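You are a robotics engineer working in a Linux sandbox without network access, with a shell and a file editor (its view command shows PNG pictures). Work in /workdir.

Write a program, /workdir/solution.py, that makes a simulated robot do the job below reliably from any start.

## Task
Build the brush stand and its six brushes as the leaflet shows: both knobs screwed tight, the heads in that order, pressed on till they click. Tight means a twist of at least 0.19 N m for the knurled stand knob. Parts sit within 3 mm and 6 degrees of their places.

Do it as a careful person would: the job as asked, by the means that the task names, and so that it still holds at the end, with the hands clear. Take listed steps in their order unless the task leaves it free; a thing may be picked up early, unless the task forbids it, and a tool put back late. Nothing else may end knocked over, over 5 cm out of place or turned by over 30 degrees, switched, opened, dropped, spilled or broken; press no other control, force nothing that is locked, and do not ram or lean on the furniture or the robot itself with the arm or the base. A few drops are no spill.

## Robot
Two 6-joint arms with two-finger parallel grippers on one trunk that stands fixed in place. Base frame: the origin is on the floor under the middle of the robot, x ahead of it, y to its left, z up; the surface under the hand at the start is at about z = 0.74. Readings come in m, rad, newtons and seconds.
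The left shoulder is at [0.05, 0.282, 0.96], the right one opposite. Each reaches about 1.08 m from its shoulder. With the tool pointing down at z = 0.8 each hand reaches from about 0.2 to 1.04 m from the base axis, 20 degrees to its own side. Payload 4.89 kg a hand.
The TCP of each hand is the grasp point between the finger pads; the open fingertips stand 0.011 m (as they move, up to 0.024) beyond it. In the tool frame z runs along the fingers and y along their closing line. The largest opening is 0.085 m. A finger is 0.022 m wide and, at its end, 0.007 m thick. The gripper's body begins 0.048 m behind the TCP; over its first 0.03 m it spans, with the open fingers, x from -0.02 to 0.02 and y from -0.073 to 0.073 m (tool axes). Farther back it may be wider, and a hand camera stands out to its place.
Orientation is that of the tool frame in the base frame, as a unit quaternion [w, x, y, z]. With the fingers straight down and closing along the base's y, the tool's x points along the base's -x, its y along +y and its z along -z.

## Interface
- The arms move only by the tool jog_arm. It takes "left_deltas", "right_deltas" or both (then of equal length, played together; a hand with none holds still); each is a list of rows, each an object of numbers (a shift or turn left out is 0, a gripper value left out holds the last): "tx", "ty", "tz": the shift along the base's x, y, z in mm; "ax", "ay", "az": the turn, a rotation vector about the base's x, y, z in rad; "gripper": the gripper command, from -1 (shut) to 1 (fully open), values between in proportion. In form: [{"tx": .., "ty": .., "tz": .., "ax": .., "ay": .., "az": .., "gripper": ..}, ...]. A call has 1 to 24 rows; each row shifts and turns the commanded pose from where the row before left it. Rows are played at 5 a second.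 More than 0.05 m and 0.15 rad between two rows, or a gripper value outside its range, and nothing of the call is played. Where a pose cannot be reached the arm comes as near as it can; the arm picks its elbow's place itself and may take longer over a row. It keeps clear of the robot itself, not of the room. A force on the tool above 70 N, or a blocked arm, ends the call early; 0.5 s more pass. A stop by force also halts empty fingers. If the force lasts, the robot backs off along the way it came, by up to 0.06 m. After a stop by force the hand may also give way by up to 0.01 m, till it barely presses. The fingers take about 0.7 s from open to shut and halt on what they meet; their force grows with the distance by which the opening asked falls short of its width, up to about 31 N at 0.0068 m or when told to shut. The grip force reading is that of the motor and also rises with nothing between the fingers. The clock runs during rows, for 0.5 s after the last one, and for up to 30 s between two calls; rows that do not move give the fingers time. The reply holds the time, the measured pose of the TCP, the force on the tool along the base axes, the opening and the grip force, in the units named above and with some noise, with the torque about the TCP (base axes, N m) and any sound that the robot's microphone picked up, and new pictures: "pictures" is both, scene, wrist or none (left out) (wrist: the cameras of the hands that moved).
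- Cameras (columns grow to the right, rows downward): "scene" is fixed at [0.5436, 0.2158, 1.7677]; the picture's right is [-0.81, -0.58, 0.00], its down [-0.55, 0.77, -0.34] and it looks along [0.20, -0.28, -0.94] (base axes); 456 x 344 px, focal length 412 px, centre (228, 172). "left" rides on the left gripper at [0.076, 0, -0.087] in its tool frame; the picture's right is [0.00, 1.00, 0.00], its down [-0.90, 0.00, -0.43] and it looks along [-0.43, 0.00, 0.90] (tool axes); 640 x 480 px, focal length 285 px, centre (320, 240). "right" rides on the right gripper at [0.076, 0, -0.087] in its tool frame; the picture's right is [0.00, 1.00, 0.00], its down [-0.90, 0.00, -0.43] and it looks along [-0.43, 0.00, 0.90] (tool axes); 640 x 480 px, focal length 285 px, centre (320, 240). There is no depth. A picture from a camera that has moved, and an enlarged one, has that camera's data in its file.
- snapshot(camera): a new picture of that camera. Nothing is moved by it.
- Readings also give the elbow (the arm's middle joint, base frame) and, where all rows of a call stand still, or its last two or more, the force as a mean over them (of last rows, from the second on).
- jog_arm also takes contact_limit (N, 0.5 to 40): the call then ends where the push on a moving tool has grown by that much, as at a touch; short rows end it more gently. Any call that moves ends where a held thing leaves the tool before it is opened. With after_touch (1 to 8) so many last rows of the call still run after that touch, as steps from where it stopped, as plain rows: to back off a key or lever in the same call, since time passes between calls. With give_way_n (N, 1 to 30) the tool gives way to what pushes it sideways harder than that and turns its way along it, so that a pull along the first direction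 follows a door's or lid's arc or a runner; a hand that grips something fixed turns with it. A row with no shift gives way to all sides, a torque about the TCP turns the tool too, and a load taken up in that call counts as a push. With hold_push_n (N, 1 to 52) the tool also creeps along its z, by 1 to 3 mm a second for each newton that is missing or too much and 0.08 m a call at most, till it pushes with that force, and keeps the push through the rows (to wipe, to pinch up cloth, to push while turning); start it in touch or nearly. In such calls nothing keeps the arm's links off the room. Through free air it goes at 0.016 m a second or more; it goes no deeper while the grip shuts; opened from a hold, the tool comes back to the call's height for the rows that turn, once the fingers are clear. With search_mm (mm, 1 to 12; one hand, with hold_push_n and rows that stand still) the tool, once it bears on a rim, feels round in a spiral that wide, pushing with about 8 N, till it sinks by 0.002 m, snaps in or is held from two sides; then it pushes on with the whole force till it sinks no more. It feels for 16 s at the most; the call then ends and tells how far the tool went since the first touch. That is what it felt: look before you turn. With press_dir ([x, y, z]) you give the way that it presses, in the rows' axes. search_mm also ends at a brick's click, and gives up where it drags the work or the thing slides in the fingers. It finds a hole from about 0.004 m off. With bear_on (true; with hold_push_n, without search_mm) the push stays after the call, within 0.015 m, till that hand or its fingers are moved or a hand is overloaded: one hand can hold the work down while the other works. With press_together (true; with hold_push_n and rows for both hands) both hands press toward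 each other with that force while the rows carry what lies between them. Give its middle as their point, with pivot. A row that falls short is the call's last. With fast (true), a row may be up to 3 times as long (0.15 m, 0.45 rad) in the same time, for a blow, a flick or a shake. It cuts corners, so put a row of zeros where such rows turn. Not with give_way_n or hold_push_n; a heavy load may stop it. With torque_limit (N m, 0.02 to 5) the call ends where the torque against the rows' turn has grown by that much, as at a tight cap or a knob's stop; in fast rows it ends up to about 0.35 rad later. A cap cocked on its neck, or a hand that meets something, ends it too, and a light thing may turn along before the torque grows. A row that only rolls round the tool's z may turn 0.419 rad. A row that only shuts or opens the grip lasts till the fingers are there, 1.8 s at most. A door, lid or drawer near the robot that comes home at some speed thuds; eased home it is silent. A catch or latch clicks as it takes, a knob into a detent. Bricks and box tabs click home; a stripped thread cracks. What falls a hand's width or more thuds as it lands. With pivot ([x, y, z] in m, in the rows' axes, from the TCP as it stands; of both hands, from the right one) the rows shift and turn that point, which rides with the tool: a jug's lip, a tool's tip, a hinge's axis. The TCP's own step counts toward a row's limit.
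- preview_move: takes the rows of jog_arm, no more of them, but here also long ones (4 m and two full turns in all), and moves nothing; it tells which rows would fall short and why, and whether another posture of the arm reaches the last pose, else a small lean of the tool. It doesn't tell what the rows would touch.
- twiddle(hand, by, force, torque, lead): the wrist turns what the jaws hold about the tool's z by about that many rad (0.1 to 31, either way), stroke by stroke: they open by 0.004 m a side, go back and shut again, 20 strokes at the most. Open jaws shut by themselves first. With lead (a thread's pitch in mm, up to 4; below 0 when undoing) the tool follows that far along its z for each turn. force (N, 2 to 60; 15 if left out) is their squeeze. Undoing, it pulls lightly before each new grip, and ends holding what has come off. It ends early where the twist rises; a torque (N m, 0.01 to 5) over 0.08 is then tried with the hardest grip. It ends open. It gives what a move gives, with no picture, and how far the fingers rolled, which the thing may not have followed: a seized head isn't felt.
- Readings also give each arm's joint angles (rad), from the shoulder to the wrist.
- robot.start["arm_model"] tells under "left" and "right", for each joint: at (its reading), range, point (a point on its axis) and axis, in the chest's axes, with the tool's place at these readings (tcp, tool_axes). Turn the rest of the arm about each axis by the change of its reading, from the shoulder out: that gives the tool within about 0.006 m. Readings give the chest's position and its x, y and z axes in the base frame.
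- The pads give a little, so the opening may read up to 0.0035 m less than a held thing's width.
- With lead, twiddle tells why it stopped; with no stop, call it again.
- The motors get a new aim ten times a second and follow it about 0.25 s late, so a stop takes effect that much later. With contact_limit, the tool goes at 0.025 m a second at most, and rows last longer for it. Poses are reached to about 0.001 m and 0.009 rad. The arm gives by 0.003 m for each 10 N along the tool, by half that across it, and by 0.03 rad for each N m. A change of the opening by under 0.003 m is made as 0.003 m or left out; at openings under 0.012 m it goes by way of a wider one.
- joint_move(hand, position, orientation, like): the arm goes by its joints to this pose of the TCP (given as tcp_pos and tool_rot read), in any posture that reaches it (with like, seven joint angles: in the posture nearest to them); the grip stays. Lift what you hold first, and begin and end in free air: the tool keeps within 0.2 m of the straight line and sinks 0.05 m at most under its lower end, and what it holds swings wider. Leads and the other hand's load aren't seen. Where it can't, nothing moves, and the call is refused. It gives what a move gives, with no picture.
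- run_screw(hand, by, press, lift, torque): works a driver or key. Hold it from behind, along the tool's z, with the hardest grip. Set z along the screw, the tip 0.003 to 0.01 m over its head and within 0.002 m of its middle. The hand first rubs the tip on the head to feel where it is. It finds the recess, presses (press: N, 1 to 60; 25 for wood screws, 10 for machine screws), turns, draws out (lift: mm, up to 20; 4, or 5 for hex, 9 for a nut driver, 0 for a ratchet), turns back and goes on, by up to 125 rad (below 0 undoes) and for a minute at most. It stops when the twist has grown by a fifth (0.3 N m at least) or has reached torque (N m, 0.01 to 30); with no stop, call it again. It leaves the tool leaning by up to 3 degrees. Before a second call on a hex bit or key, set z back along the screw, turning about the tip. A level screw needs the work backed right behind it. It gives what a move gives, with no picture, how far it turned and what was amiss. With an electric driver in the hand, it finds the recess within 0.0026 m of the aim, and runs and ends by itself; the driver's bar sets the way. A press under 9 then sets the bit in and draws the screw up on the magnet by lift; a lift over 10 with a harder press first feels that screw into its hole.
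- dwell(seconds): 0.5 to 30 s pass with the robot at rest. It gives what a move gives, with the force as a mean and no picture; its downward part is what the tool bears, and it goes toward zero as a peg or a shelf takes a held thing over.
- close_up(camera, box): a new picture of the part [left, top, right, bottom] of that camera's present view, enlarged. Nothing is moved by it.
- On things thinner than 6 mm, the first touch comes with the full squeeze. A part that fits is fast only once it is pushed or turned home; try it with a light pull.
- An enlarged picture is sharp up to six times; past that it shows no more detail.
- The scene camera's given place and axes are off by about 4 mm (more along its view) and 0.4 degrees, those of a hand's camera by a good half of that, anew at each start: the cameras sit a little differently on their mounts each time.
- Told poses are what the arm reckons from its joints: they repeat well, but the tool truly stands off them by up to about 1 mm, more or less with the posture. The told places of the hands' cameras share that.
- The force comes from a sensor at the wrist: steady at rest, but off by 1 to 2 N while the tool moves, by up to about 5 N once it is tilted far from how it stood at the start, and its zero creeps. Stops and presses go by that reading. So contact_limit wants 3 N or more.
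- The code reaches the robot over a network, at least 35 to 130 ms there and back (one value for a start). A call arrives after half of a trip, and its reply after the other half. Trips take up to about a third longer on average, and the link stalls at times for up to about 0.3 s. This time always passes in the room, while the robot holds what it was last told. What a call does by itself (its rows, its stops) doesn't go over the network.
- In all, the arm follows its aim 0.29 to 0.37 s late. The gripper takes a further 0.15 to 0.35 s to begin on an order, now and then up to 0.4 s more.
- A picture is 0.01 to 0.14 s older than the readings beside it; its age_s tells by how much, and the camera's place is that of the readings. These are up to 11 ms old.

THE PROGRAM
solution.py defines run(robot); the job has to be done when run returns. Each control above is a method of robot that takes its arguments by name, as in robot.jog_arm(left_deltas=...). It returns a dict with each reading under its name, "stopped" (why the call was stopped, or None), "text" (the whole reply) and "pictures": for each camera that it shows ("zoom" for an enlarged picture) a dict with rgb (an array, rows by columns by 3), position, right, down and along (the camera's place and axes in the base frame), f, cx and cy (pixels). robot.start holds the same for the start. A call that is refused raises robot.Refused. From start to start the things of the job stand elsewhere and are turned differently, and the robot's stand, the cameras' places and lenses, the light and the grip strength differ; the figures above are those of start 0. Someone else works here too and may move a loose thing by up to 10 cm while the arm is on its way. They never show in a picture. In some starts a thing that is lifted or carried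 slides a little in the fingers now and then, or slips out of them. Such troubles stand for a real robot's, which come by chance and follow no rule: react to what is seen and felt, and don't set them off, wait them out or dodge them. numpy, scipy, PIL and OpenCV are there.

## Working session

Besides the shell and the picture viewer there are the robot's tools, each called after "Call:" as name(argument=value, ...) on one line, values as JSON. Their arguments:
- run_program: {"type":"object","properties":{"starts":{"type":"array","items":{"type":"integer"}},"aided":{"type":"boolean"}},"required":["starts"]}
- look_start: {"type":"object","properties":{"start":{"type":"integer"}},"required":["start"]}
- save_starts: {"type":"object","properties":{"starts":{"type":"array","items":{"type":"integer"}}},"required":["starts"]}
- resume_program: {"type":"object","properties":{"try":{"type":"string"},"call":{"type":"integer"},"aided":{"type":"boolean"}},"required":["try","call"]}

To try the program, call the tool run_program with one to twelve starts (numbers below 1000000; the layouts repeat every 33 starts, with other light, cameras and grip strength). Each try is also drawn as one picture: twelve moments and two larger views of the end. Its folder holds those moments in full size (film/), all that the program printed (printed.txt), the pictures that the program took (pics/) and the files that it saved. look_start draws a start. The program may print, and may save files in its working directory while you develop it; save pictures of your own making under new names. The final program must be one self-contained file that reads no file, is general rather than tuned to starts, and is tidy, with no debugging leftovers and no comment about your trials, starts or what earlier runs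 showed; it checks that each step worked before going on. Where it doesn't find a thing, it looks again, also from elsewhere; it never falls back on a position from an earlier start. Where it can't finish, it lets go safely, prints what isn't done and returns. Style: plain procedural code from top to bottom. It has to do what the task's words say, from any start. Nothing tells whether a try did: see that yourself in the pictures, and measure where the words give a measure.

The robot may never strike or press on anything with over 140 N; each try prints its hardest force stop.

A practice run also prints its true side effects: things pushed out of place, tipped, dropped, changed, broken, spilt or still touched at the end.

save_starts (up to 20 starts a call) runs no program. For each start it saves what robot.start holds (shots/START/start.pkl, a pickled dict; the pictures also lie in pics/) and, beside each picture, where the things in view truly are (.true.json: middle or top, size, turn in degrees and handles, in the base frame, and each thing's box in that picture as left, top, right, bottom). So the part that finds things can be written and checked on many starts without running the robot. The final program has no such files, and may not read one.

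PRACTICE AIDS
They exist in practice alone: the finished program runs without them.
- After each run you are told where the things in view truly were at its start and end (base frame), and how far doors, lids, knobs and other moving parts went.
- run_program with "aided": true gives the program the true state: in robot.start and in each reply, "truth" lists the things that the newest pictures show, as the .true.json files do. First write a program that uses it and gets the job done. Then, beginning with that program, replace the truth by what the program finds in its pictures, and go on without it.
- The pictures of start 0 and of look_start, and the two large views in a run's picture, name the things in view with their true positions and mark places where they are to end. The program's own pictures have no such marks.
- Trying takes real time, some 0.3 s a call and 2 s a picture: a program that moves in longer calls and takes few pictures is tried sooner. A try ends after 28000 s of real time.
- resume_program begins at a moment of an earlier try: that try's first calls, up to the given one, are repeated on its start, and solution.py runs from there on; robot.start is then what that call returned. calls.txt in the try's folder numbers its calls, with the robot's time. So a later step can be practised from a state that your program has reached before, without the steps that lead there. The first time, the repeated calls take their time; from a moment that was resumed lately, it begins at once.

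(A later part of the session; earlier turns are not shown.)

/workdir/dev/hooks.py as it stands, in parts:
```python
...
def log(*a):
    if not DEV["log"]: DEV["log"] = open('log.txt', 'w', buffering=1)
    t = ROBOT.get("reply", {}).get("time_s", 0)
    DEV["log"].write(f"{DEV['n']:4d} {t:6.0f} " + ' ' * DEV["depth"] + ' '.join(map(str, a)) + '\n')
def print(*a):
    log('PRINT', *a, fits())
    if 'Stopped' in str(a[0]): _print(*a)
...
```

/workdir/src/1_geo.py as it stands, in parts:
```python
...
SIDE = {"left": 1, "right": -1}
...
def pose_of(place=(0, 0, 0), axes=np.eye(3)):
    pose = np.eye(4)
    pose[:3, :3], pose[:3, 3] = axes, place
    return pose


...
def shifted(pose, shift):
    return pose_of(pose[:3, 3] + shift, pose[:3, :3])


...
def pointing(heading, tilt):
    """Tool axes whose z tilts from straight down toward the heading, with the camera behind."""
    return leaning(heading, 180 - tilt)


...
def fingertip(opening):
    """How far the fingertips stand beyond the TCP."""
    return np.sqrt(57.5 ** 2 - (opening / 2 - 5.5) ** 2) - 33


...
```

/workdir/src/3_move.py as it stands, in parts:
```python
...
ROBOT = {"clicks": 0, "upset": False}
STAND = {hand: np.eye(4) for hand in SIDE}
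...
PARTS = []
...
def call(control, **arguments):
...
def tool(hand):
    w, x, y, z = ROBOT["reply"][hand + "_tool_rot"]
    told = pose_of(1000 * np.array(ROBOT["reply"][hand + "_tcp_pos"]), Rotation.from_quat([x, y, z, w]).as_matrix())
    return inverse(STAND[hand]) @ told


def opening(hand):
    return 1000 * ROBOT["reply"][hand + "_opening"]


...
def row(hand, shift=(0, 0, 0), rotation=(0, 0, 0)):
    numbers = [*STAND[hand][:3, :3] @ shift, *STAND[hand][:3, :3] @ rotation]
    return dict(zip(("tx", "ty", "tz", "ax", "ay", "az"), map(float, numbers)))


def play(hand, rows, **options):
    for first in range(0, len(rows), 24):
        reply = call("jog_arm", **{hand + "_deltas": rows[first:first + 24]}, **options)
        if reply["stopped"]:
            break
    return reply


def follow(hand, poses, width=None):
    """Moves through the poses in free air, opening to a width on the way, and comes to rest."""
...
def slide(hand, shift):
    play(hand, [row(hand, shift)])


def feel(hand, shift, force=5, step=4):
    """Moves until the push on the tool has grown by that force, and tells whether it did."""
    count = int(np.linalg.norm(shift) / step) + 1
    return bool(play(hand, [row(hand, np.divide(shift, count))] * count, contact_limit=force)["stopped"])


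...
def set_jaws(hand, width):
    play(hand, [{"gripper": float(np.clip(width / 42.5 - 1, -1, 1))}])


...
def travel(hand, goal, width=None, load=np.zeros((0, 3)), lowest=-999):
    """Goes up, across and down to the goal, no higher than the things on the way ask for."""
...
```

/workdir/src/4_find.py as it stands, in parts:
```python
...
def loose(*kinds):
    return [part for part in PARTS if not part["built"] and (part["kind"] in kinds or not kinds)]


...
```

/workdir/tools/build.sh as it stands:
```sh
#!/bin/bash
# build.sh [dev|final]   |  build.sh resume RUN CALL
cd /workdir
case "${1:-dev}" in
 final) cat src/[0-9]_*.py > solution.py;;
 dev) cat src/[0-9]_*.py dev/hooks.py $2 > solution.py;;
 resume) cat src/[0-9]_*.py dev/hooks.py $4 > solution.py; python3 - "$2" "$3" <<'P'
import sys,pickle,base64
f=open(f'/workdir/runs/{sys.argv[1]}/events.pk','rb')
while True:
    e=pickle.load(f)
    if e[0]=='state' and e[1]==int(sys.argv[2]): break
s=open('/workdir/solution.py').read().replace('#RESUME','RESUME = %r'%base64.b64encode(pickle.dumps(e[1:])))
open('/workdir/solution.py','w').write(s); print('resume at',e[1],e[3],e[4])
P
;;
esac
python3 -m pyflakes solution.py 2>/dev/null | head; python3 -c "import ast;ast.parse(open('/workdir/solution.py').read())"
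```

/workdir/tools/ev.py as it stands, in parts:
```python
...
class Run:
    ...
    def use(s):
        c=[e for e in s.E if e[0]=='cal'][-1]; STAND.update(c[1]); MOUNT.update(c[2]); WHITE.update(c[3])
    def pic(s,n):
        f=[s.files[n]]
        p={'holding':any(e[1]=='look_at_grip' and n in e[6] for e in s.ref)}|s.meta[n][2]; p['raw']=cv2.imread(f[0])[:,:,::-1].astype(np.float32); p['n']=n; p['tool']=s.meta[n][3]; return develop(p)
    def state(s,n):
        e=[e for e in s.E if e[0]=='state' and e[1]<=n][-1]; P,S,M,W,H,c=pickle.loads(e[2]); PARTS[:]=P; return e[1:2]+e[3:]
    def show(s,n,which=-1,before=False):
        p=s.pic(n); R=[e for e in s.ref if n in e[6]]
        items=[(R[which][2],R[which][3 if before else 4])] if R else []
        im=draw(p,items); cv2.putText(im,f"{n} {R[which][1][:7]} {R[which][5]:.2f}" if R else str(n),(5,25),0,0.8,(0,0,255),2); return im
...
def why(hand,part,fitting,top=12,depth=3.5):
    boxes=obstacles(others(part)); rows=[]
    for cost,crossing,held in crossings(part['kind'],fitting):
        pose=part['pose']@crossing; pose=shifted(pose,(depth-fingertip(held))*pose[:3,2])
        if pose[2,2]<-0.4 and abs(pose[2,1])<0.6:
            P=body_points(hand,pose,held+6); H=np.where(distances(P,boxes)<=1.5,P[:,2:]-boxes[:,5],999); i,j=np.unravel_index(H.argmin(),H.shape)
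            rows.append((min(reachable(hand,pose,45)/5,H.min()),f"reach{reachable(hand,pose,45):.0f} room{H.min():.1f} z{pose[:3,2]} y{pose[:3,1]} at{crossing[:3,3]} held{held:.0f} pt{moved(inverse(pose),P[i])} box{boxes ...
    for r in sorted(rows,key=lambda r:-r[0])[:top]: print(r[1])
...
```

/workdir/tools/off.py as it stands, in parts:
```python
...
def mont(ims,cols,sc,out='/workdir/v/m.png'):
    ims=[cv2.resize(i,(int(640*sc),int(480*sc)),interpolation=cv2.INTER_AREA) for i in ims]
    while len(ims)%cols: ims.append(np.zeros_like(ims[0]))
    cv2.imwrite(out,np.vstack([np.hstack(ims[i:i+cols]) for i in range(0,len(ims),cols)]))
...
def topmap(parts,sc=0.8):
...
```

Call:
resume_program(try="034_start37", call=591)

```text
start 37: the program ran to its end; ended at 1226 s after 28 calls; force stops 0; side effects: none; picture: runs/036_start37/film.png
truly, at the start (base frame, m): brush rail middle [0.921, -0.05, 0.772], turned -90.0 degrees; square stand post middle [0.886, -0.302, 0.794], turned -90.0 degrees; square stand post middle [0.886, -0.358, 0.794], turned -90.0 degrees; brush handle middle [0.766, 0.26, 0.81], turned -90.0 degrees; brush handle middle [0.766, 0.2, 0.81], turned -90.0 degrees; brush handle middle [0.826, 0.26, 0.81], turned -90.0 degrees; brush handle middle [0.826, 0.2, 0.81], turned -90.0 degrees; brush handle middle [0.886, 0.26, 0.81], turned -90.0 degrees; brush handle middle [0.886, 0.2, 0.81], turned -90.0 degrees; knurled stand knob middle [0.743, -0.199, 0.767], turned 119.0 degrees; knurled stand knob middle [0.825, -0.383, 0.767], turned 45.0 degrees; powder brush head middle [0.667, -0.306, 0.773], turned 128.0 degrees; blusher brush head middle [0.599, -0.078, 0.763], turned -155.0 degrees; buffing brush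 head middle [0.857, -0.486, 0.751], turned -158.0 degrees; highlighter brush head middle [0.632, 0.157, 0.769], turned 172.0 degrees; blending brush head middle [0.767, -0.385, 0.766], turned -177.0 degrees
truly, at the end (base frame, m): brush rail middle [0.816, -0.051, 0.827], turned -90.0 degrees; square stand post middle [0.816, 0.105, 0.804], turned -93.0 degrees; square stand post middle [0.816, -0.205, 0.804], turned -92.0 degrees; brush handle middle [0.816, -0.116, 0.82], turned -94.0 degrees; brush handle middle [0.816, -0.16, 0.82], turned -92.0 degrees; brush handle middle [0.816, -0.028, 0.821], turned -75.0 degrees; brush handle middle [0.816, -0.072, 0.82], turned -90.0 degrees; brush handle middle [0.816, 0.06, 0.82], turned -96.0 degrees; brush handle middle [0.816, 0.016, 0.82], turned -95.0 degrees; knurled stand knob middle [0.816, -0.205, 0.84], turned 104.0 degrees; knurled stand knob middle [0.816, 0.105, 0.84], turned -35.0 degrees; powder brush head middle [0.816, 0.06, 0.898], turned -169.0 degrees; blusher brush head middle [0.816, 0.016, 0.894], turned -170.0 degrees; buffing brush head middle [0.817, -0.028, 0.888], turned -74.0 degrees; highlighter brush head middle [0.632, 0.157, 0.769], turned 172.0 degrees; blending brush head middle [0.767, -0.385, 0.766], turned -177.0 degrees
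```

```bash
cd /workdir; cat runs/036_start37/log.txt | cut -c1-200; python3 - <<'E'
exec(open('/workdir/tools/ev.py').read().split("if __name__")[0])
r=Run('036_start37'); print(sorted(r.meta))
ns=sorted(r.meta)
mont([cv2.cvtColor(r.pic(n)['raw'].astype(np.uint8),cv2.COLOR_RGB2BGR) for n in ns[:3]+ns[5:9]],4,0.5)
E
```

```text
 597   1194 open 15.8 [-3.6, 1.3, -1.9]
 604   1203 inspect -> right buffing head True 0.86 [-0.1 21.5 85.5] h11 l3.7 
 609   1211 open 16.6 [-3.9, 1.4, -1.4]
 611   1215 open 15.100000000000001 [-4.2, 1.3, 15.7] tool[-15.1  22.7  88. ] z[ 95.7  -0.1 -29. ] y[  0.2 100.    0.5]
 619   1226 inspect -> right buffing head True 0.80 [-0.  22.2 85.6] h-31 l1.2 
[595, 597, 599, 602, 604, 607, 609, 611, 614, 617, 619]
```

View /workdir/v/m.png

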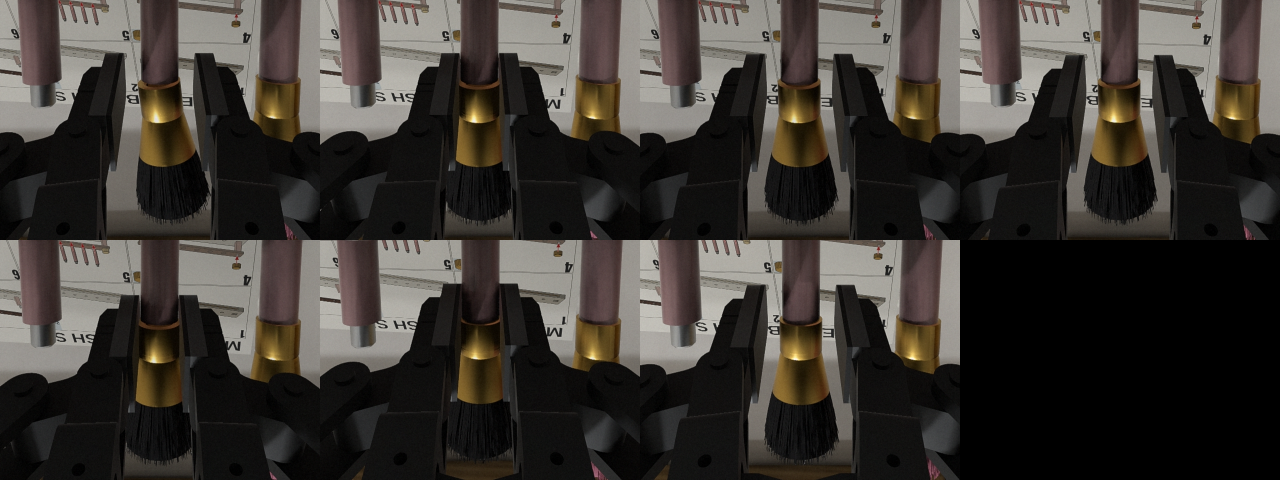

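```bash
cd /workdir; awk '$1>=522 && $1<=600' runs/034_start46/log.txt | cut -c1-200; echo ...; awk '$1>=722 && $1<=735' runs/034_start46/log.txt | cut -c1-200 | head -24;  python3 tools/sum.py 034_start46
```

```text
 522   1257  search -> ['[-186.7  101.6  -13.7] h-73 l79.2'] 
 522   1257 PRINT Setback: the powder head was not where it had been 
 522   1257 recover 
 522   1257 fit powder head y110 ======
 527   1270  inspect -> left powder head True 0.94 [-187.1  101.3  -12.6] h-74 l78.4 
 527   1270  plan_fitting -> ['left'] left cost0.8 tcp[-18.    0.    7.9] tilt72 held15.8 w30 
 531   1277   inspect -> left handle True 0.89 [  0.3 110.2 -10.5] h170 l0.4 
 531   1277  sighted -> [ -0.4 110.3  85. ] h0 l0.0 
 536   1286  grasp -> 0.85[ 0.2 -0.4  0. ]0.1 open16.8 tool[-186.3   97.5    6.2] z[ -3.2  10.4 -99.4] y[95.9 28.4 -0.1] 
 538   1287  grip  0.74[0.4 0.1 0.6]0.0 
 540   1293  grip  0.71[0.  0.2 1. ]0.0 
 544   1299  press -> [ -0.3 110.2  90.2] h170 l0.6 F[0.2 1.  6.7] open16.8 
 548   1308   SHORT left [-0.9 -0.1  6.7] tool[-17.1 110.2  90.9] z[ 94.9   0.7 -31.6] y[ -0.8 100.   -0. ] reach121
 553   1316   SHORT left [-0.5 -0.   6.5] tool[-16.6 110.2  84.5] z[ 94.5   0.1 -32.8] y[  0.  100.    0.3] reach122
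 558   1322  click_on -> False [  0.8 110.2  76.6] h-7 l1.3 open15.7 
 560   1325 PRINT Setback: the powder head does not sit as it should 
 560   1325 recover 
 562   1329 fit powder head y110 ======
 562   1329  plan_fitting -> ['left', 'right'] None 
 566   1339  inspect -> left powder head True 0.87 [ -0.2 110.2  89.7] h-114 l0.3 
 566   1339  plan_fitting -> ['left'] None 
 566   1339  plan_fitting -> ['right'] None 
 566   1339  get_at powder head
 566   1339   plan_shifting -> powder head ['left', 'right'] left cost0.7 tcp[-16.4  -9.5  13.8] tilt65 held17.1 w39 cpu11.1
 566   1339   plan_shifting -> powder head ['left'] left cost0.7 tcp[-16.4  -9.5  13.8] tilt65 held17.1 w39 cpu5.7
 571   1366   grasp -> 0.81[ 0.2 -1.   0.1]0.0 open18.8 tool[ -1.9 129.3 104.2] z[  8.3 -90.1 -42.6] y[99.6  8.9  0.6] 
 573   1368   grip  0.43[0.4 0.  0.1]0.0 
 574   1372    STOP jog_arm stopped in row 12 (left hand): the held thing left the tool; the commanded pose is now the measured one | 
 574   1372    SHORT left [-99.4 -16.1 -78.3] tool[-65.6 119.6 107.4] z[  5.3 -73.3 -67.8] y[ 28.1  66.2 -69.4] reach89
 574   1372 PRINT Setback: the left hand did not get where it was sent (stopped in row 12 (left hand): the held thing left the tool; the commanded pose is now the measured one) 
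 574   1372 recover 
 574   1372 fit powder head y110 ======
 578   1377  inspect -> left powder head False 0.00 [-69.2 103.1  90.2] h11 l59.7 
 578   1377  search powder head [-57.3 105.5  97.3]
 587   1379  search -> ['[-95.3 201.4 -13.7] h-177 l79.2'] 
 587   1379 PRINT Setback: the powder head was not where it had been 
 587   1379 recover 
 587   1379 fit powder head y110 ======
 592   1394  inspect -> right powder head True 0.89 [-95.6 200.4 -12.4] h-177 l78.2 
 592   1394  plan_fitting -> ['right'] right cost1.4 tcp[-18.   -0.    7.9] tilt72 held15.8 w30 
 596   1400   inspect -> right handle True 0.91 [  0.2 110.2 -10.9] h178 l0.1 
 596   1400  sighted -> [ -0.  110.2  85. ] h0 l0.0 
...
 722   1653  press -> [ -0.1 -22.3  90. ] h172 l0.7 F[1.4 1.4 6.2] open16.0 
 723   1656   HEARD heard: snap
 723   1656  click_on -> True [  0.5 -22.6  81.5] h169 l0.8 open16.0 
 730   1666  inspect -> left highlighter head True 0.75 [ -0.4 -22.3  85.3] h2 l0.5 
 730   1666 fit -> True 
 730   1666 fit blending head y-66 ======
 730   1666  plan_fitting -> ['left', 'right'] None 
 730   1666  plan_fitting -> ['left'] None 
 730   1666  plan_fitting -> ['right'] None 
 730   1666  get_at blending head
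 730   1666   plan_shifting -> blending head ['left', 'right'] None 
 730   1666   plan_shifting -> blending head ['left'] None 
 730   1666   plan_shifting -> blending head ['right'] None 
 730   1666   plan_pushing -> blending head None 
 730   1666 PRINT Setback: the blending head cannot be got at 
 730   1666 recover 
 730   1666 fit blending head y-66 ======
 730   1666  plan_fitting -> ['left', 'right'] None 
 730   1666  plan_fitting -> ['left'] None 
 730   1666  plan_fitting -> ['right'] None 
 730   1666  get_at blending head
 730   1666   plan_shifting -> blending head ['left', 'right'] None 
 730   1666   plan_shifting -> blending head ['left'] None 
 730   1666   plan_shifting -> blending head ['right'] None 
034_start46 found8 [push conc@113] p155@118. p-155@141. rail0@165. knob-155@200{slid-1.8}. knob155@247<short@259>
   #259 right h did not get where it was sent (stopped in row 8 (right h/259
   #266 knob was not where it had been /266[down knob]/281. h-110@329. h-66@354. h-22@380. h22@405. h66@430. h110@454. powd110@478[down powd]/495<short@511>
   #511 right h did not get where it was sent (stopped in row 6 (right h/511
   #522 powder head was not where it had been /522.<short@548><short@553><notfast@558>
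   #560 powder head does not sit as it should /562<short@574>
   #574 left h did not get where it was sent (stopped in row 12 (left h)/574
   #587 powder head was not where it had been /587. blus66@617[down blus]/637. buff22@668. high-22@698. blen-66@730
   #730 blending head cannot be got at /730/730/730/730/730/730/730/730/730
   #731 Stopped. Not done: blending head, concealer head  END 1700s
```

```bash
cd /workdir; head -16 runs/034_start46/log.txt | cut -c1-150; python3 - <<'E'
exec(open('/workdir/tools/ev.py').read().split("if __name__")[0])
r=Run('034_start46'); print(r.state(730))
p=loose('blending head')[0]; print(p['pose'],p['score'],p.get('measured'))
for h in SIDE: print(h); why(h,p,False,4)
print([ (e[1],e[6],round(e[5],2)) for e in r.ref if e[2]=='blending head'])
cv2.imwrite('v/m.png',topmap(PARTS))
E
```

```text
  21     27  calibrate -> left True [815.6   0.3 778.5] -0.4 [-0.1 -1.4  0.5] [174.4 165.7 154.2] 
  83     83  calibrate -> right True [816.3   0.2 778.1] -1.2 [ 2.4 -0.9 -1.3] [149.  142.4 132.9] 
 103    102   part blusher head 0.95 [-43.3 -15.1 -13. ] h152 l81.8
 103    102   part knob 1.00 [  12.3 -288.9  -19.8] h95 l0.2
 103    102   part buffing head 0.83 [-109.2 -136.2  -12.9] h161 l82.2
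 103    102   part powder head 0.90 [-78.5 -23.6 -13.6] h-98 l79.7
 103    102   part blending head 0.98 [-217.5  129.1  -30.1] h-79 l85.9
 103    102   part highlighter head 0.85 [-141.9  332.2  -12.5] h-89 l84.0
 103    102   part concealer head 0.90 [ 65.5 -94.3 -11.9] h-106 l86.6
 103    102   part knob 0.84 [  32.2 -378.7   -7.2] h90 l93.3
 108    116 inspect -> left blending head True 0.98 [-217.5  129.2  -29.1] h-79 l90.9 
 108    116 get_at blending head
 108    116  plan_shifting -> blending head ['left', 'right'] None cpu3.3
 108    116  plan_shifting -> blending head ['left'] None 
 108    116  plan_shifting -> blending head ['right'] None 
 108    116  plan_pushing -> blending head None 
(730, 'blending head', np.float64(-66.0))
[[  -0.      0.98    0.18 -217.38]
 [   0.01    0.18   -0.98  129.27]
 [  -1.      0.     -0.01  -29.56]
 [   0.      0.      0.      1.  ]] 0.98246974 left
left
reach-32 room-5.8 z[ 0.5   0.02 -0.86] y[0.85 0.15 0.5 ] at[ 0.  0. 12.] held16 pt[ 5.5  14.25 24.24] box[-30.   0. 171. 370.   0. -20.]
reach-32 room-5.8 z[ 0.5   0.02 -0.86] y[-0.85 -0.15 -0.5 ] at[ 0.  0. 12.] held16 pt[ -5.5  -14.25  24.24] box[-30.   0. 171. 370.   0. -20.]
reach-18 room-6.8 z[ 0.85  0.17 -0.5 ] y[ 0.18 -0.98 -0.01] at[ 0.   0.  26.5] held53 pt[ 5.5  36.   19.25] box[-30.   0. 171. 370.   0. -20.]
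reach3 room-7.0 z[ 0.45  0.27 -0.85] y[0.85 0.15 0.5 ] at[ 0.  0. -4.] held16 pt[-11.    14.25  24.24] box[-30.   0. 171. 370.   0. -20.]
right
reach87 room-3.9 z[ 0.5   0.02 -0.86] y[0.85 0.15 0.5 ] at[ 0.  0. -4.] held16 pt[ 5.5  17.5  24.24] box[-30.   0. 171. 370.   0. -20.]
reach142 room-3.9 z[ 0.5   0.02 -0.86] y[-0.85 -0.15 -0.5 ] at[ 0.  0. -4.] held16 pt[ -5.5  -17.5   24.24] box[-30.   0. 171. 370.   0. -20.]
reach88 room-4.6 z[ 0.5   0.02 -0.86] y[0.85 0.15 0.5 ] at[0. 0. 0.] held16 pt[-11.    14.25  24.24] box[-30.   0. 171. 370.   0. -20.]
reach139 room-4.6 z[ 0.5   0.02 -0.86] y[-0.85 -0.15 -0.5 ] at[0. 0. 0.] held16 pt[ 11.   -14.25  24.24] box[-30.   0. 171. 370.   0. -20.]
[('inspect', [106, 108], np.float32(0.98)), ('inspect', [106, 108], np.float32(0.98)), ('inspect', [106, 108], np.float32(0.98)), ('inspect', [525, 527], np.float32(0.99))]
```

View /workdir/v/m.png

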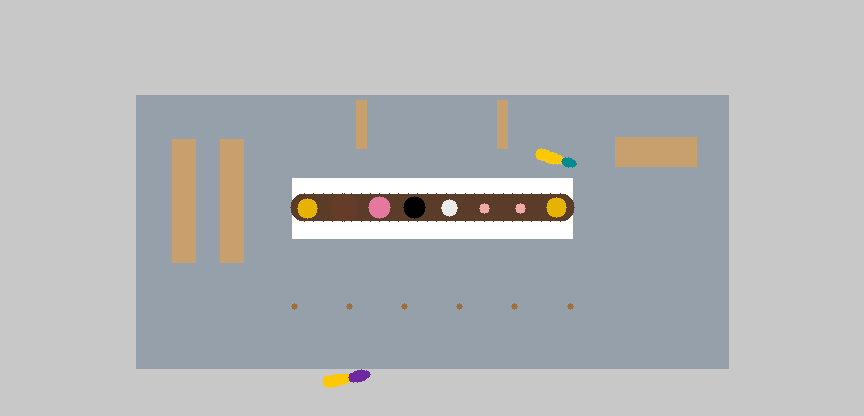

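```bash
cd /workdir; python3 tools/sum.py 034_start33; grep -n "knob" runs/034_start33/log.txt | cut -d: -f2- | awk '$1<300' | cut -c1-170 | head -40; python3 - <<'E'
exec(open('/workdir/tools/ev.py').read().split("if __name__")[0])
r=Run('034_start33'); print(r.state(240)); print(STAND['right'][:3,3])
p=loose('knob')[0]; print(p['pose'],p['score'],p.get('measured'))
for h in ['right']: print(h); why(h,p,False,6); why(h,p,True,2)
R=[e for e in r.ref if e[2]=='knob' and e[1]=='inspect' and e[4][0,3]>100]
r2=Run('034_start46')
a=[r2.show(106,0),r2.show(108,0)]; r.use()
mont([r.show(n) for n in R[0][6]]+a,4,0.5)
E
```

```text
034_start33 found8  p155@111. p-155@135. rail0@159. knob-155@192. knob155@238[push knob@242]/247
   #256 knob was not where it had been /256/266/276[push knob@280]/285/294/303/312/321
   #331 Stopped. Not done: knob, hle, hle, hle, hle, hle, hl END 579s
 111    104   part knob 1.00 [ -67.1 -308.9  -19.8] h80 l0.8
 111    104   part knob 0.78 [ 154.4 -336.1  -37.9] h104 l1.0
 192    230 fit knob y-155 ======
 196    235  inspect -> right knob True 0.99 [ -65.6 -308.2  -20. ] h0 l0.0 
 238    460  inspect -> right knob True 0.82 [   0.2 -154.9   52.8] h0 l0.0 
 238    460 fit knob y155 ======
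 242    467  inspect -> right knob True 0.72 [ 154.2 -334.7  -38. ] h0 l0.0 
 242    467  get_at knob
 242    467   plan_shifting -> knob ['left', 'right'] None 
 242    467   plan_shifting -> knob ['right'] None 
 242    467   plan_shifting -> knob ['left'] None 
 242    467   plan_pushing -> knob ('right', array([ 124.4, -334.7,    7.2]), array([25.,  0.,  0.])) 
 242    467   push knob right [25.  0.  0.]
 247    479 fit knob y155 ======
 251    484  inspect -> right knob False 0.45 [ 179.8 -334.5  -38. ] h0 l0.0 
 251    484  search knob [ 179.8 -334.5  -29. ]
 256    487 PRINT Setback: the knob was not where it had been 
 256    487 fit knob y155 ======
 260    494  inspect -> right knob False 0.50 [ 163.6 -335.9  -25.2] h172 l89.9 
 260    494  search knob [ 154.7 -334.6  -25.2]
 266    497 PRINT Setback: the knob was not where it had been 
 266    497 fit knob y155 ======
 270    504  inspect -> right knob False 0.51 [ 145.6 -336.4  -25.5] h9 l88.4 
 270    504  search knob [ 154.5 -335.1  -25.3]
 276    507 PRINT Setback: the knob was not where it had been 
 276    507 fit knob y155 ======
 280    514  inspect -> right knob True 0.72 [ 146.6 -335.4  -28.8] h4 l75.0 
 280    514  get_at knob
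 280    514   plan_shifting -> knob ['left', 'right'] None 
 280    514   plan_shifting -> knob ['right'] None 
 280    514   plan_shifting -> knob ['left'] None 
 280    514   plan_pushing -> knob ('right', array([ 117.7, -334.8,    7.2]), array([25.,  0.,  0.])) 
 280    514   push knob right [25.  0.  0.]
 285    526 fit knob y155 ======
 289    532  inspect -> right knob False 0.67 [ 172.1 -335.9  -28.8] h4 l75.0 
 289    532  search knob [ 180.8 -335.3  -26.5]
 294    535 PRINT Setback: the knob was not where it had been 
 294    535 fit knob y155 ======
 298    542  inspect -> right knob False 0.51 [ 163.4 -335.9  -25.2] h172 l90.0 
 298    542  search knob [ 154.5 -334.7  -25.2]
(238, 'knob', np.float64(155.0))
[815.99  -0.04 778.41]
[[   1.      0.01   -0.    154.38]
 [  -0.01    1.      0.02 -336.11]
 [   0.     -0.02    1.    -37.92]
 [   0.      0.      0.      1.  ]] 0.7817180156707764 None
right
reach7 room10.7 z[ 0.   -0.02 -1.  ] y[ 0.01  1.   -0.02] at[ 0.  0. 14.] held26 pt[11.   22.5  23.53] box[   0.    0. 2000. 2000.    0.  -38.]
reach7 room10.7 z[ 0.   -0.02 -1.  ] y[ 0.01  1.   -0.02] at[ 0.  0. 14.] held26 pt[11.   22.5  23.53] box[   0.    0. 2000. 2000.    0.  -38.]
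reach76 room0.7 z[ 0.26 -0.02 -0.96] y[ 0.01  1.   -0.02] at[ 0.  0. 14.] held26 pt[11.  29.  12.2] box[-30.   0. 171. 370.   0. -20.]
reach131 room-2.7 z[ 0.5  -0.02 -0.86] y[ 0.01  1.   -0.02] at[ 0.  0. 14.] held26 pt[11.  29.  12.2] box[-30.   0. 171. 370.   0. -20.]
reach-14 room-2.7 z[ 0.5  -0.02 -0.86] y[-0.01 -1.    0.02] at[ 0.  0. 14.] held26 pt[-11.  -29.   12.2] box[-30.   0. 171. 370.   0. -20.]
reach-15 room0.7 z[ 0.26 -0.02 -0.96] y[-0.01 -1.    0.02] at[ 0.  0. 14.] held26 pt[-11.  -29.   12.2] box[-30.   0. 171. 370.   0. -20.]
reach7 room14.7 z[ 0.   -0.02 -1.  ] y[ 0.01  1.   -0.02] at[ 0.  0. 18.] held26 pt[11.   22.5  23.53] box[   0.    0. 2000. 2000.    0.  -38.]
reach-5 room-2.7 z[ 0.   -0.02 -1.  ] y[-0.19 -0.98  0.02] at[ 0.  0. 18.] held26 pt[-11.    16.    23.53] box[-30.   0. 171. 370.   0. -20.]
```

View /workdir/v/m.png

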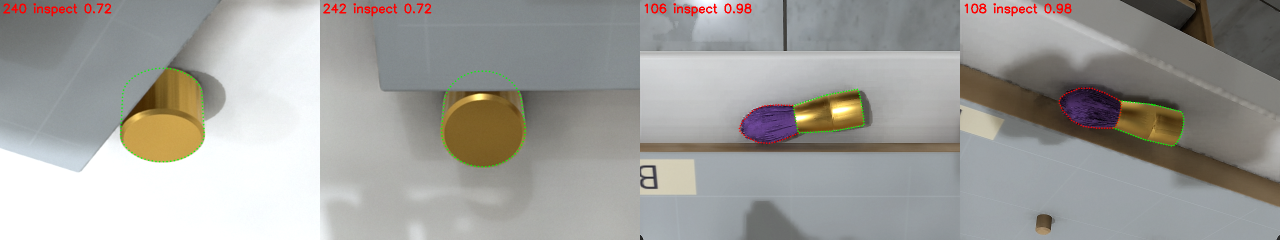

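```bash
cd /workdir; for s in 43 53 36; do python3 tools/sum.py 034_start$s; done; awk '$1>=405 && $1<=500' runs/034_start43/log.txt | grep -v -E "press|grip " | cut -c1-190 | head -30
```

```text
034_start43 found8  p155@95{slid-6.9}...............{slid-1.8}..
   #204 p did not go in ................................../402
   #415 p was not where it had been /415[down p]/430{slid-2.2}<short@445>.................
   #540 p did not go in [down p]/545
   #551 p seems to have moved 0.40[ 0.1 -0.3 -0. ]0.0/553{slid-2.}<short@568>.................
   #660 p did not go in [down p]/665.{slid-2.8}................[down p]/778
   #789 p seems to have moved 0.01[-0.5 -0.4 -0. ]0.1
   #793 Stopped. Not done: p, p, rail, knob, knob, hle, hle, hl END 1015s
034_start53 found8  p155@103{slid-6.8}.................
   #210 p did not go in ................................../409
   #428 p was not where it had been /428...............{slid-2.9}..
   #537 p did not go in [down p]/542.................[down p]/658
   #668 right h did not get where it was sent (stopped in row 3 (right h/668[down p]/683
   #690 p seems to have moved 0.07[0.4 0.1 0. ]0.0/692
   #698 p seems to have moved 0.04[ 0.  -0.3 -0. ]0.0
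   #701 Stopped. Not done: p, p, rail, knob, knob, hle, hle, hl END 806s
034_start36 found8  p155@79{slid-8.5}.................
   #191 p did not go in ................................../391
   #404 p was not where it had been /404
   #410 p seems to have moved 0.06[ 0.1  0.1 -0. ]0.0/412
   #418 p seems to have moved 0.01[ 1.   0.2 -0. ]0.3/420
   #431 p does not seem to sit well in fingers [down p]/436[down knob]/455
   #455 p cannot be got at /457
   #461 Stopped. Not done: p, p, rail, knob, knob, hle, hle, hl END 572s
 406    480  inspect -> right post False 0.10 [  72.3 -252.7   -5.8] h-45 l0.5 
 406    480  search post [  72.5 -252.9   22.2]
 415    483  search -> ['[  70. -308.  -20.] h0 l0.0', '[  14.2 -257.1  -12.3] h8 l89.2'] 
 415    483 PRINT Setback: the post was not where it had been 
 415    483 recover 
 415    483 fit post y155 ======
 415    483  plan_fitting -> ['left', 'right'] None 
 419    492  inspect -> right post True 0.81 [  11.4 -257.5  -11.4] h9 l72.3 
 419    492  plan_fitting -> ['right'] None 
 419    492  plan_fitting -> ['left'] None 
 419    492  get_at post
 419    492   plan_shifting -> post ['left', 'right'] right cost0.3 tcp[-18.7   0.   39.8] tilt80 held16.0 w30 
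 419    492   plan_shifting -> post ['right'] right cost0.3 tcp[-18.7   0.   39.8] tilt80 held16.0 w30 
 424    503   grasp -> 0.98[-0.1  0.1 -0. ]0.2 open15.8 tool[  43.  -251.5   19.1] z[ 14.2  -2.5 -99. ] y[-14.9  98.8  -4.6] 
 430    513   set_down -> post [-184.8 -280.5  -12.3] h45 l90.3 for [-184.8 -280.   -11. ] h45 l90.0 
 430    513 fit -> False 
 430    513 fit post y155 ======
 434    519  inspect -> right post True 0.80 [-184.5 -281.6  -11.9] h45 l89.8 
 434    519  plan_fitting -> ['right'] right cost0.7 tcp[-19.1   0.   61.1] tilt45 held16.0 w30 
 439    530  grasp -> 0.47[ 0.1 -0.5 -0. ]0.1 open15.8 tool[-142.9 -237.     7.9] z[-46.1 -53.7 -70.7] y[-71.2  69.9  -6.7] 
 445    540  SHORT right [-0.6 -0.3 -7.7] tool[-19.1 155.5  78.8] z[ 71.6   0.5 -69.9] y[ -0.1 100.    0.6] reach63
```

```bash
cd /workdir; awk '$1>=436 && $1<=462' runs/034_start43/log.txt | cut -c1-190; awk '$1>=428 && $1<=452' runs/034_start53/log.txt | cut -c1-190; python3 - <<'E'
exec(open('/workdir/tools/ev.py').read().split("if __name__")[0])
r=Run('034_start43'); ns=[n for n in sorted(r.meta) if 430<n<460][:8]; a=[r.show(n) for n in ns]
r=Run('034_start53'); ns=[n for n in sorted(r.meta) if 428<n<460][:8]; a+=[r.show(n) for n in ns]
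mont(a,4,0.55)
E
```

```text
 439    530  grasp -> 0.47[ 0.1 -0.5 -0. ]0.1 open15.8 tool[-142.9 -237.     7.9] z[-46.1 -53.7 -70.7] y[-71.2  69.9  -6.7] 
 441    532  grip  0.68[ 0.2 -0.3 -1.1]0.1 
 443    537  grip CHANGED 0.89[-0.  -0.1 -2.2]0.0 [ -1.1 155.9  18.7] h-148 l0.3
 445    540  SHORT right [-0.6 -0.3 -7.7] tool[-19.1 155.5  78.8] z[ 71.6   0.5 -69.9] y[ -0.1 100.    0.6] reach63
 448    544  press -> [  0.1 154.5  15.8] h-154 l0.8 F[ 0.5 -1.4  9.8] open15.8 
 450    545  grip  0.93[-0.   0.2  0.6]0.1 
 454    551  press -> [  2.6 155.2  14.5] h172 l1.0 F[ 4.1 -1.5  2.2] open15.8 
 456    552  grip  0.93[-0.   0.4  0.5]0.1 
 460    558  press -> [  0.7 156.2  15.9] h-155 l0.6 F[ 0.3 -1.8  9. ] open15.8 
 462    559  grip  0.91[-0.   0.5  0.2]0.1 
 428    454  search -> ['[  70. -308.  -20.] h0 l0.0', '[  17.7 -231.1  -12.6] h-20 l88.7', '[117.7  33.3 -13.2] h92 l87.4', '[117.2 -10.  -12.5] h91 l88.8'] 
 428    454 PRINT Setback: the post was not where it had been 
 428    454 recover 
 428    454 fit post y155 ======
 428    454  plan_fitting -> ['left', 'right'] None 
 432    463  inspect -> right post True 0.99 [  15.5 -229.8  -10.5] h-24 l71.8 
 432    463  plan_fitting -> ['right'] right cost2.0 tcp[-18.1   0.   50.4] tilt65 held16.0 w30 
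 437    472  grasp -> 0.81[-0.1 -0.1 -0. ]0.2 open16.1 tool[  53.  -249.4   22.5] z[ -6.   17.3 -98.3] y[35.6 92.4 14.1] 
 439    474  grip  0.96[ 0.4  0.8 -0.9]0.1 
 441    477  grip  0.77[ 0.   0.3 -0.7]0.0 
 444    481  press -> [  0.1 154.8   8.3] h-161 l0.7 F[-2.8 -1.5  9.6] open16.1 
 446    482  grip  0.72[ 0.   0.4 -0.8]0.0 
 450    488  press -> [  0.9 154.8   8.1] h-177 l0.5 F[-1.4 -0.5  9.6] open16.1 
 452    489  grip  0.77[ 0.   0.6 -0.1]0.0 
```

View /workdir/v/m.png

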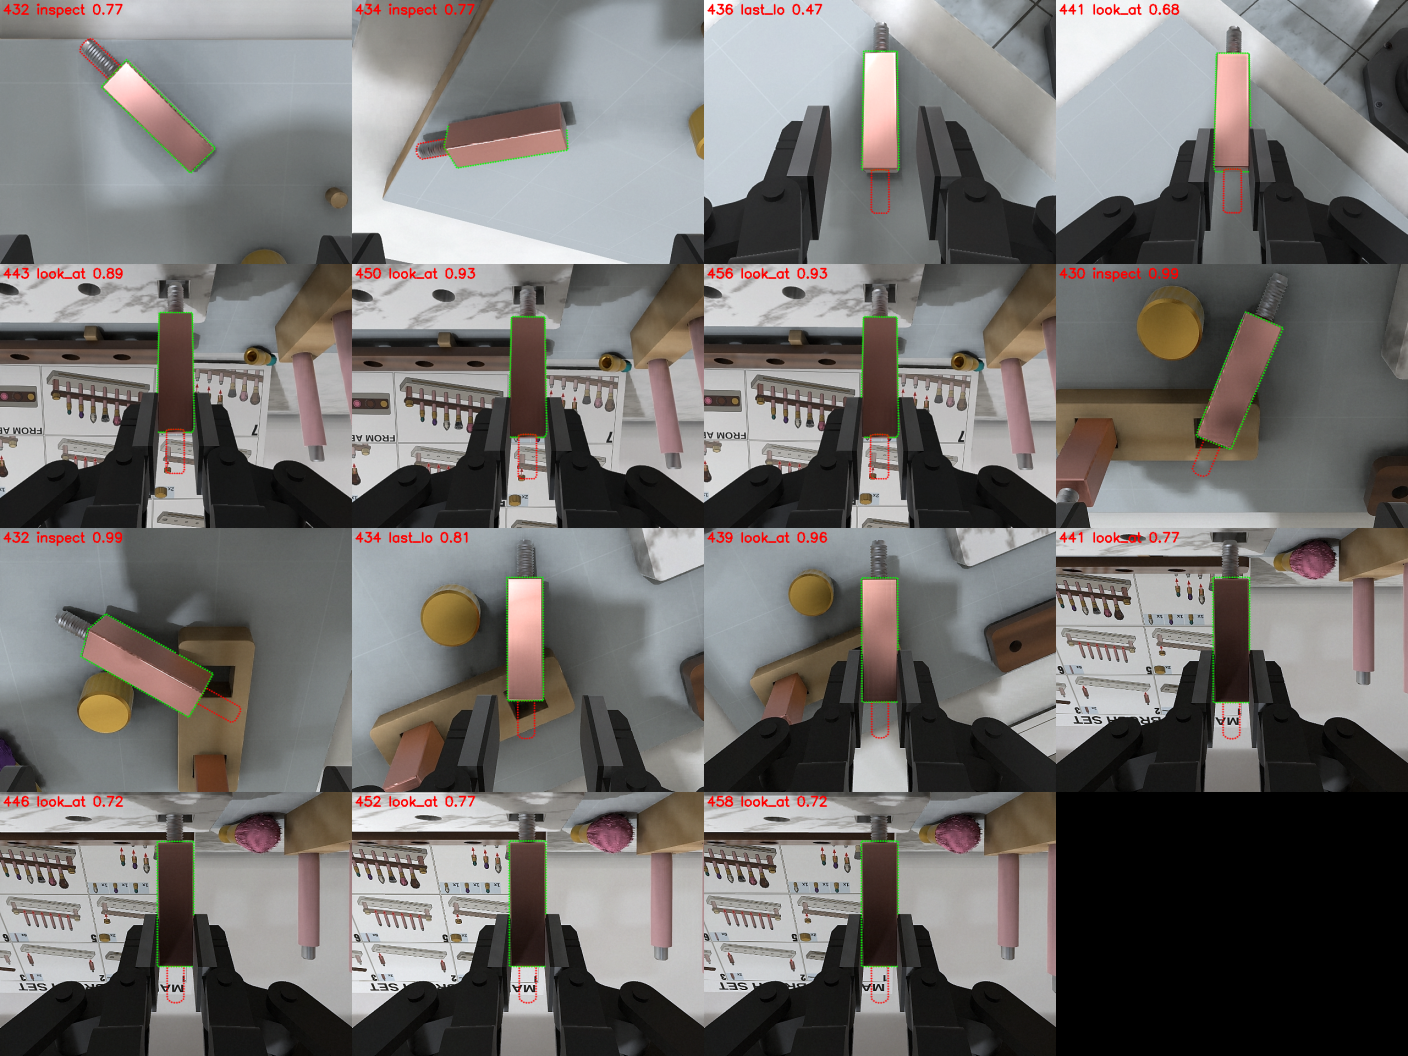

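```bash
cd /workdir; python3 tools/sum.py 034_start1; grep -h -B1 -A1 "SHORT" runs/034_start1/log.txt | cut -c1-190 | head -24; echo; grep -h "SHORT" runs/03[04]*/log.txt | cut -c1-150 | grep -v "034_start1" | sort -u -k4,4 -k5,7 | head -30; grep -h "STOP" runs/03[04]*/log.txt | grep -v twiddle | cut -c12-150 | sed 's/row [0-9]*//' | sort | uniq -c | sort -rn | head
```

```text
034_start1 found8  p155@91. p-155@114. rail0@138. knob-155@169[down knob]/189{slid-2.1}. knob155@236{slid-2.}[down knob]/251. h-110@296. h-66@321<short@325>
   #325 right h did not get where it was sent (it fell short) /325<short@327>/327<short@329>/329<short@331>/331<short@333>/333<short@335>/335<short@337>/337<short@339>/339<short@341>/341<short@343><short@345>
   #346 Stopped. Not done: hle, hle, hle, hle, hle, powder head END 834s
 321    791 fit handle y-66 ======
 325    802   SHORT right [-35.6  16.7  25.5] tool[-225.8  293.3  240.8] z[ 46.4   4.6 -88.4] y[-8.1 99.7  0.9] reach13
 325    802 PRINT Setback: the right hand did not get where it was sent (it fell short) 
--
 325    802 fit handle y-66 ======
 327    804   SHORT right [-35.6  16.7  25.5] tool[-225.8  293.3  240.8] z[ 46.4   4.6 -88.4] y[-8.1 99.7  0.9] reach13
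 327    804 PRINT Setback: the right hand did not get where it was sent (it fell short) 
--
 327    804 fit handle y-66 ======
 329    807   SHORT right [-35.6  16.7  25.5] tool[-225.8  293.3  240.8] z[ 46.4   4.6 -88.4] y[-8.1 99.7  0.9] reach13
 329    807 PRINT Setback: the right hand did not get where it was sent (it fell short) 
--
 329    807 fit handle y-66 ======
 331    810   SHORT right [-35.6  16.7  25.4] tool[-225.8  293.3  240.9] z[ 46.4   4.6 -88.4] y[-8.1 99.7  0.9] reach13
 331    810 PRINT Setback: the right hand did not get where it was sent (it fell short) 
--
 331    810 fit handle y-66 ======
 333    812   SHORT right [-35.6  16.7  25.4] tool[-225.8  293.3  240.9] z[ 46.4   4.6 -88.4] y[-8.1 99.7  0.9] reach13
 333    812 PRINT Setback: the right hand did not get where it was sent (it fell short) 
--
 333    812 fit handle y-66 ======
 335    815   SHORT right [-35.6  16.7  25.4] tool[-225.8  293.3  240.9] z[ 46.4   4.6 -88.4] y[-8.1 99.7  0.9] reach13
 335    815 PRINT Setback: the right hand did not get where it was sent (it fell short) 
--

 620   1390  SHORT left [ 0.1 -0.4  3.7] tool[-52.9 -66.5  99.1] z[ 95.1   0.4 -31. ] y[ -0.5 100.   -0.2] reach166
 483   1095  SHORT left [ 0.1 -0.5  3.7] tool[-52.8  47.4  98.9] z[ 89.4  32.5 -30.9] y[-34.1  94.    0.2] reach176
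 296    592  SHORT left [ 53.3 119.8  18.5] tool[-53.8  35.   93.8] z[   0.4    0.4 -100. ] y[  2.5 100.    0.4] reach107
 630   1457  SHORT left [-0.  -0.6  3.5] tool[-58.6 -21.6 100.3] z[ 95.2  -0.1 -30.6] y[  0.2 100.    0.4] reach132
 544   1210  SHORT left [-0.2 -0.1  5.3] tool[-57.6 -21.9  98.4] z[ 95.2  -0.2 -30.6] y[  0.1 100.   -0.3] reach167
 593   1295  SHORT left [-0.2 -0.7  4.7] tool[-59.3 -22.6  98.3] z[ 95.3   0.3 -30.3] y[ -0.4 100.   -0.2] reach105
 638   1485  SHORT left [-0.3  0.3  4.8] tool[-58.9 -22.   98.8] z[ 95.1   0.  -30.9] y[ -0. 100.   0.] reach165
 746   1694  SHORT left [-0.3 -0.3  4.2] tool[ -58.9 -109.2   96.9] z[ 95.   -0.5 -31.3] y[  0.6 100.    0.5] reach189
 553   1316   SHORT left [-0.5 -0.   6.5] tool[-16.6 110.2  84.5] z[ 94.5   0.1 -32.8] y[  0.  100.    0.3] reach122
 601   1310  SHORT left [-0.5 -0.1  3.8] tool[-55.9 -21.6 100.4] z[ 94.9  -0.2 -31.6] y[  0.1 100.   -0.3] reach165
 769   1536  SHORT left [-0.5 -0.5  4. ] tool[ -58.6 -109.5  100.8] z[ 95.3   0.3 -30.3] y[ -0.4 100.   -0.1] reach153
 548   1308   SHORT left [-0.9 -0.1  6.7] tool[-17.1 110.2  90.9] z[ 94.9   0.7 -31.6] y[ -0.8 100.   -0. ] reach121
 678   1469  SHORT left [-0.9 -0.4  4.9] tool[ -57.7 -109.3  100. ] z[ 94.9  -0.4 -31.6] y[  0.4 100.   -0.1] reach154
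 715   1627  SHORT left [-1.1 -0.8  5.6] tool[-58.8 -65.5 104.2] z[ 95.    0.1 -31.1] y[ -0.2 100.   -0.4] reach186
 574   1372    SHORT left [-99.4 -16.1 -78.3] tool[-65.6 119.6 107.4] z[  5.3 -73.3 -67.8] y[ 28.1  66.2 -69.4] reach89
 576   1470  SHORT left [0.1 0.  3.6] tool[-57.7 -65.8 102.6] z[ 95.1   0.2 -31. ] y[ -0.4 100.   -0.5] reach112
 464   1062  SHORT right [ 0.4 -0.3  4.6] tool[-57.9 109.7  98. ] z[ 95.1   0.2 -30.9] y[ -0.2 100.    0. ] reach153
 345    832 SHORT right [ 14.  -12.5  -8. ] tool[-269.5 -508.4  240.1] z[   1.2    0.8 -100. ] y[ -2.9 100.    0.8] reach46
 152    174  SHORT right [-0.  -0.2  4.5] tool[-38.1 154.9  65.1] z[ 70.4   0.2 -71. ] y[ -0.7 100.   -0.4] reach76
 746   1686  SHORT right [-0.1  0.3  6.1] tool[ -57.9 -109.3   98.8] z[ 95.   -0.3 -31.3] y[  0.4 100.    0.4] reach87
 517   1123  SHORT right [-0.1  0.8  3.5] tool[-56.7 109.5  99.6] z[ 95.   -0.2 -31.3] y[  0.4 100.    0.4] reach151
 485   1084  SHORT right [-0.2  0.1  5.7] tool[-55.4 100.1  97.1] z[ 93.8  16.6 -30.6] y[-17.4  98.5   0.2] reach107
 662   1416  SHORT right [-0.2  0.3  3.7] tool[ -56.9 -109.8  107. ] z[ 95.2  -0.2 -30.6] y[  0.  100.   -0.4] reach85
 577   1232  SHORT right [-0.3 -0.   4.4] tool[-56.   21.6  98.1] z[ 95.3   0.4 -30.3] y[ -0.2 100.    0.7] reach168
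 563   1285  SHORT right [-0.3 -1.   4.5] tool[-56.9  23.2  97. ] z[ 95.1   0.4 -30.9] y[ -0.3 100.    0.4] reach179
 549   1202  SHORT right [-0.4 -0.   5.3] tool[-57.9  22.7  97.2] z[ 95.3   0.  -30.3] y[  0.2 100.    0.8] reach167
 586   1398  SHORT right [-0.4 -0.1  4.8] tool[-58.9  22.4  97.4] z[ 95.1   0.1 -30.9] y[ -0.1 100.    0. ] reach166
 562   1238  SHORT right [-0.5  0.7  4.8] tool[-55.6  21.4  98.9] z[ 95.2   0.4 -30.8] y[ -0.5 100.   -0.4] reach144
 546   1174  SHORT right [-0.5 -0.   4.6] tool[-55.   46.5 100.1] z[ 89.6  32.4 -30.5] y[-34.2  94.   -0.8] reach148
 673   1396  SHORT right [-0.5 -0.1  5.8] tool[-56.9 -66.1 104.5] z[ 95.1   0.2 -30.9] y[ -0.3 100.   -0.1] reach111
      5   STOP jog_arm stopped in  (right hand): the held thing left the tool; the commanded pose is now the measured one | 
      2     STOP jog_arm stopped in  (right hand): the held thing left the tool; the commanded pose is now the measured one | 
      1   STOP jog_arm stopped in  (left hand): the held thing left the tool; the commanded pose is now the measured one | 
      1     STOP jog_arm stopped in  (left hand): the held thing left the tool; the commanded pose is now the measured one | 
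```

```bash
cd /workdir
cat > dev/x_relax.py <<'E'

def fit(kind, target):
    hand = "right"
    def say(s): log(s, f"z{tool(hand)[2,3]:.1f} x{tool(hand)[0,3]:.1f} Fz{ROBOT['reply'][hand + '_wrist_force'][2]:.1f} open{opening(hand):.1f} tz{tool(hand)[2,2]:.3f}")
    pose = pose_of(target[:3, 3] + 2 * Z, pointing(0, 72)); pose = shifted(pose, (8 - fingertip(15.8)) * pose[:3, 2])
    travel(hand, shifted(pose, -40 * pose[:3, 2]), 26)
    for trial in range(3):
        follow(hand, [pose]); say('at')
        set_jaws(hand, 0); say('shut')
        if trial < 2: s = feel(hand, -14 * Z, 24, 1); say(f'pressed {s} ' + ROBOT['reply']['text'].split('\n')[0][:100])
        else:
            for k in range(7): play(hand, [row(hand, -Z)] * 2); say('step')
        if trial == 0:
            for k in range(3): call('dwell', seconds=0.5); say('dwell')
        if trial == 1:
            slide(hand, np.clip(0.4 * ROBOT["reply"][hand + "_wrist_force"][2], 0, 7) * Z); say('lift')
        set_jaws(hand, 26); say('open')
        for k in range(3): call('dwell', seconds=0.5); say('dwell')
    follow(hand, [shifted(pose, -40 * pose[:3, 2])])
    raise SystemExit
_run2 = run
def run(robot):
    try: _run2(robot)
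    except SystemExit: pass
E
tools/build.sh resume 034_start37 591 dev/x_relax.py
```

```text
resume at 591 buffing head 22.0
```

Call:
resume_program(try="034_start37", call=591)

```text
start 37: the program ran to its end; ended at 1237 s after 36 calls; force stops 0; side effects: none; picture: runs/037_start37/film.png
truly, at the start (base frame, m): brush rail middle [0.921, -0.05, 0.772], turned -90.0 degrees; square stand post middle [0.886, -0.302, 0.794], turned -90.0 degrees; square stand post middle [0.886, -0.358, 0.794], turned -90.0 degrees; brush handle middle [0.766, 0.26, 0.81], turned -90.0 degrees; brush handle middle [0.766, 0.2, 0.81], turned -90.0 degrees; brush handle middle [0.826, 0.26, 0.81], turned -90.0 degrees; brush handle middle [0.826, 0.2, 0.81], turned -90.0 degrees; brush handle middle [0.886, 0.26, 0.81], turned -90.0 degrees; brush handle middle [0.886, 0.2, 0.81], turned -90.0 degrees; knurled stand knob middle [0.743, -0.199, 0.767], turned 119.0 degrees; knurled stand knob middle [0.825, -0.383, 0.767], turned 45.0 degrees; powder brush head middle [0.667, -0.306, 0.773], turned 128.0 degrees; blusher brush head middle [0.599, -0.078, 0.763], turned -155.0 degrees; buffing brush head middle [0.857, -0.486, 0.751], turned -158.0 degrees; highlighter brush head middle [0.632, 0.157, 0.769], turned 172.0 degrees; blending brush head middle [0.767, -0.385, 0.766], turned -177.0 degrees
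truly, at the end (base frame, m): brush rail middle [0.816, -0.051, 0.827], turned -90.0 degrees; square stand post middle [0.816, 0.105, 0.804], turned -93.0 degrees; square stand post middle [0.816, -0.205, 0.804], turned -92.0 degrees; brush handle middle [0.816, -0.116, 0.82], turned -94.0 degrees; brush handle middle [0.816, -0.16, 0.82], turned -92.0 degrees; brush handle middle [0.816, -0.028, 0.82], turned -73.0 degrees; brush handle middle [0.816, -0.072, 0.82], turned -90.0 degrees; brush handle middle [0.816, 0.06, 0.82], turned -96.0 degrees; brush handle middle [0.816, 0.016, 0.82], turned -95.0 degrees; knurled stand knob middle [0.816, -0.205, 0.84], turned 104.0 degrees; knurled stand knob middle [0.816, 0.105, 0.84], turned -35.0 degrees; powder brush head middle [0.816, 0.06, 0.898], turned -169.0 degrees; blusher brush head middle [0.816, 0.016, 0.894], turned -170.0 degrees; buffing brush head middle [0.816, -0.028, 0.888], turned -72.0 degrees; highlighter brush head middle [0.632, 0.157, 0.769], turned 172.0 degrees; blending brush head middle [0.767, -0.385, 0.766], turned -177.0 degrees
```

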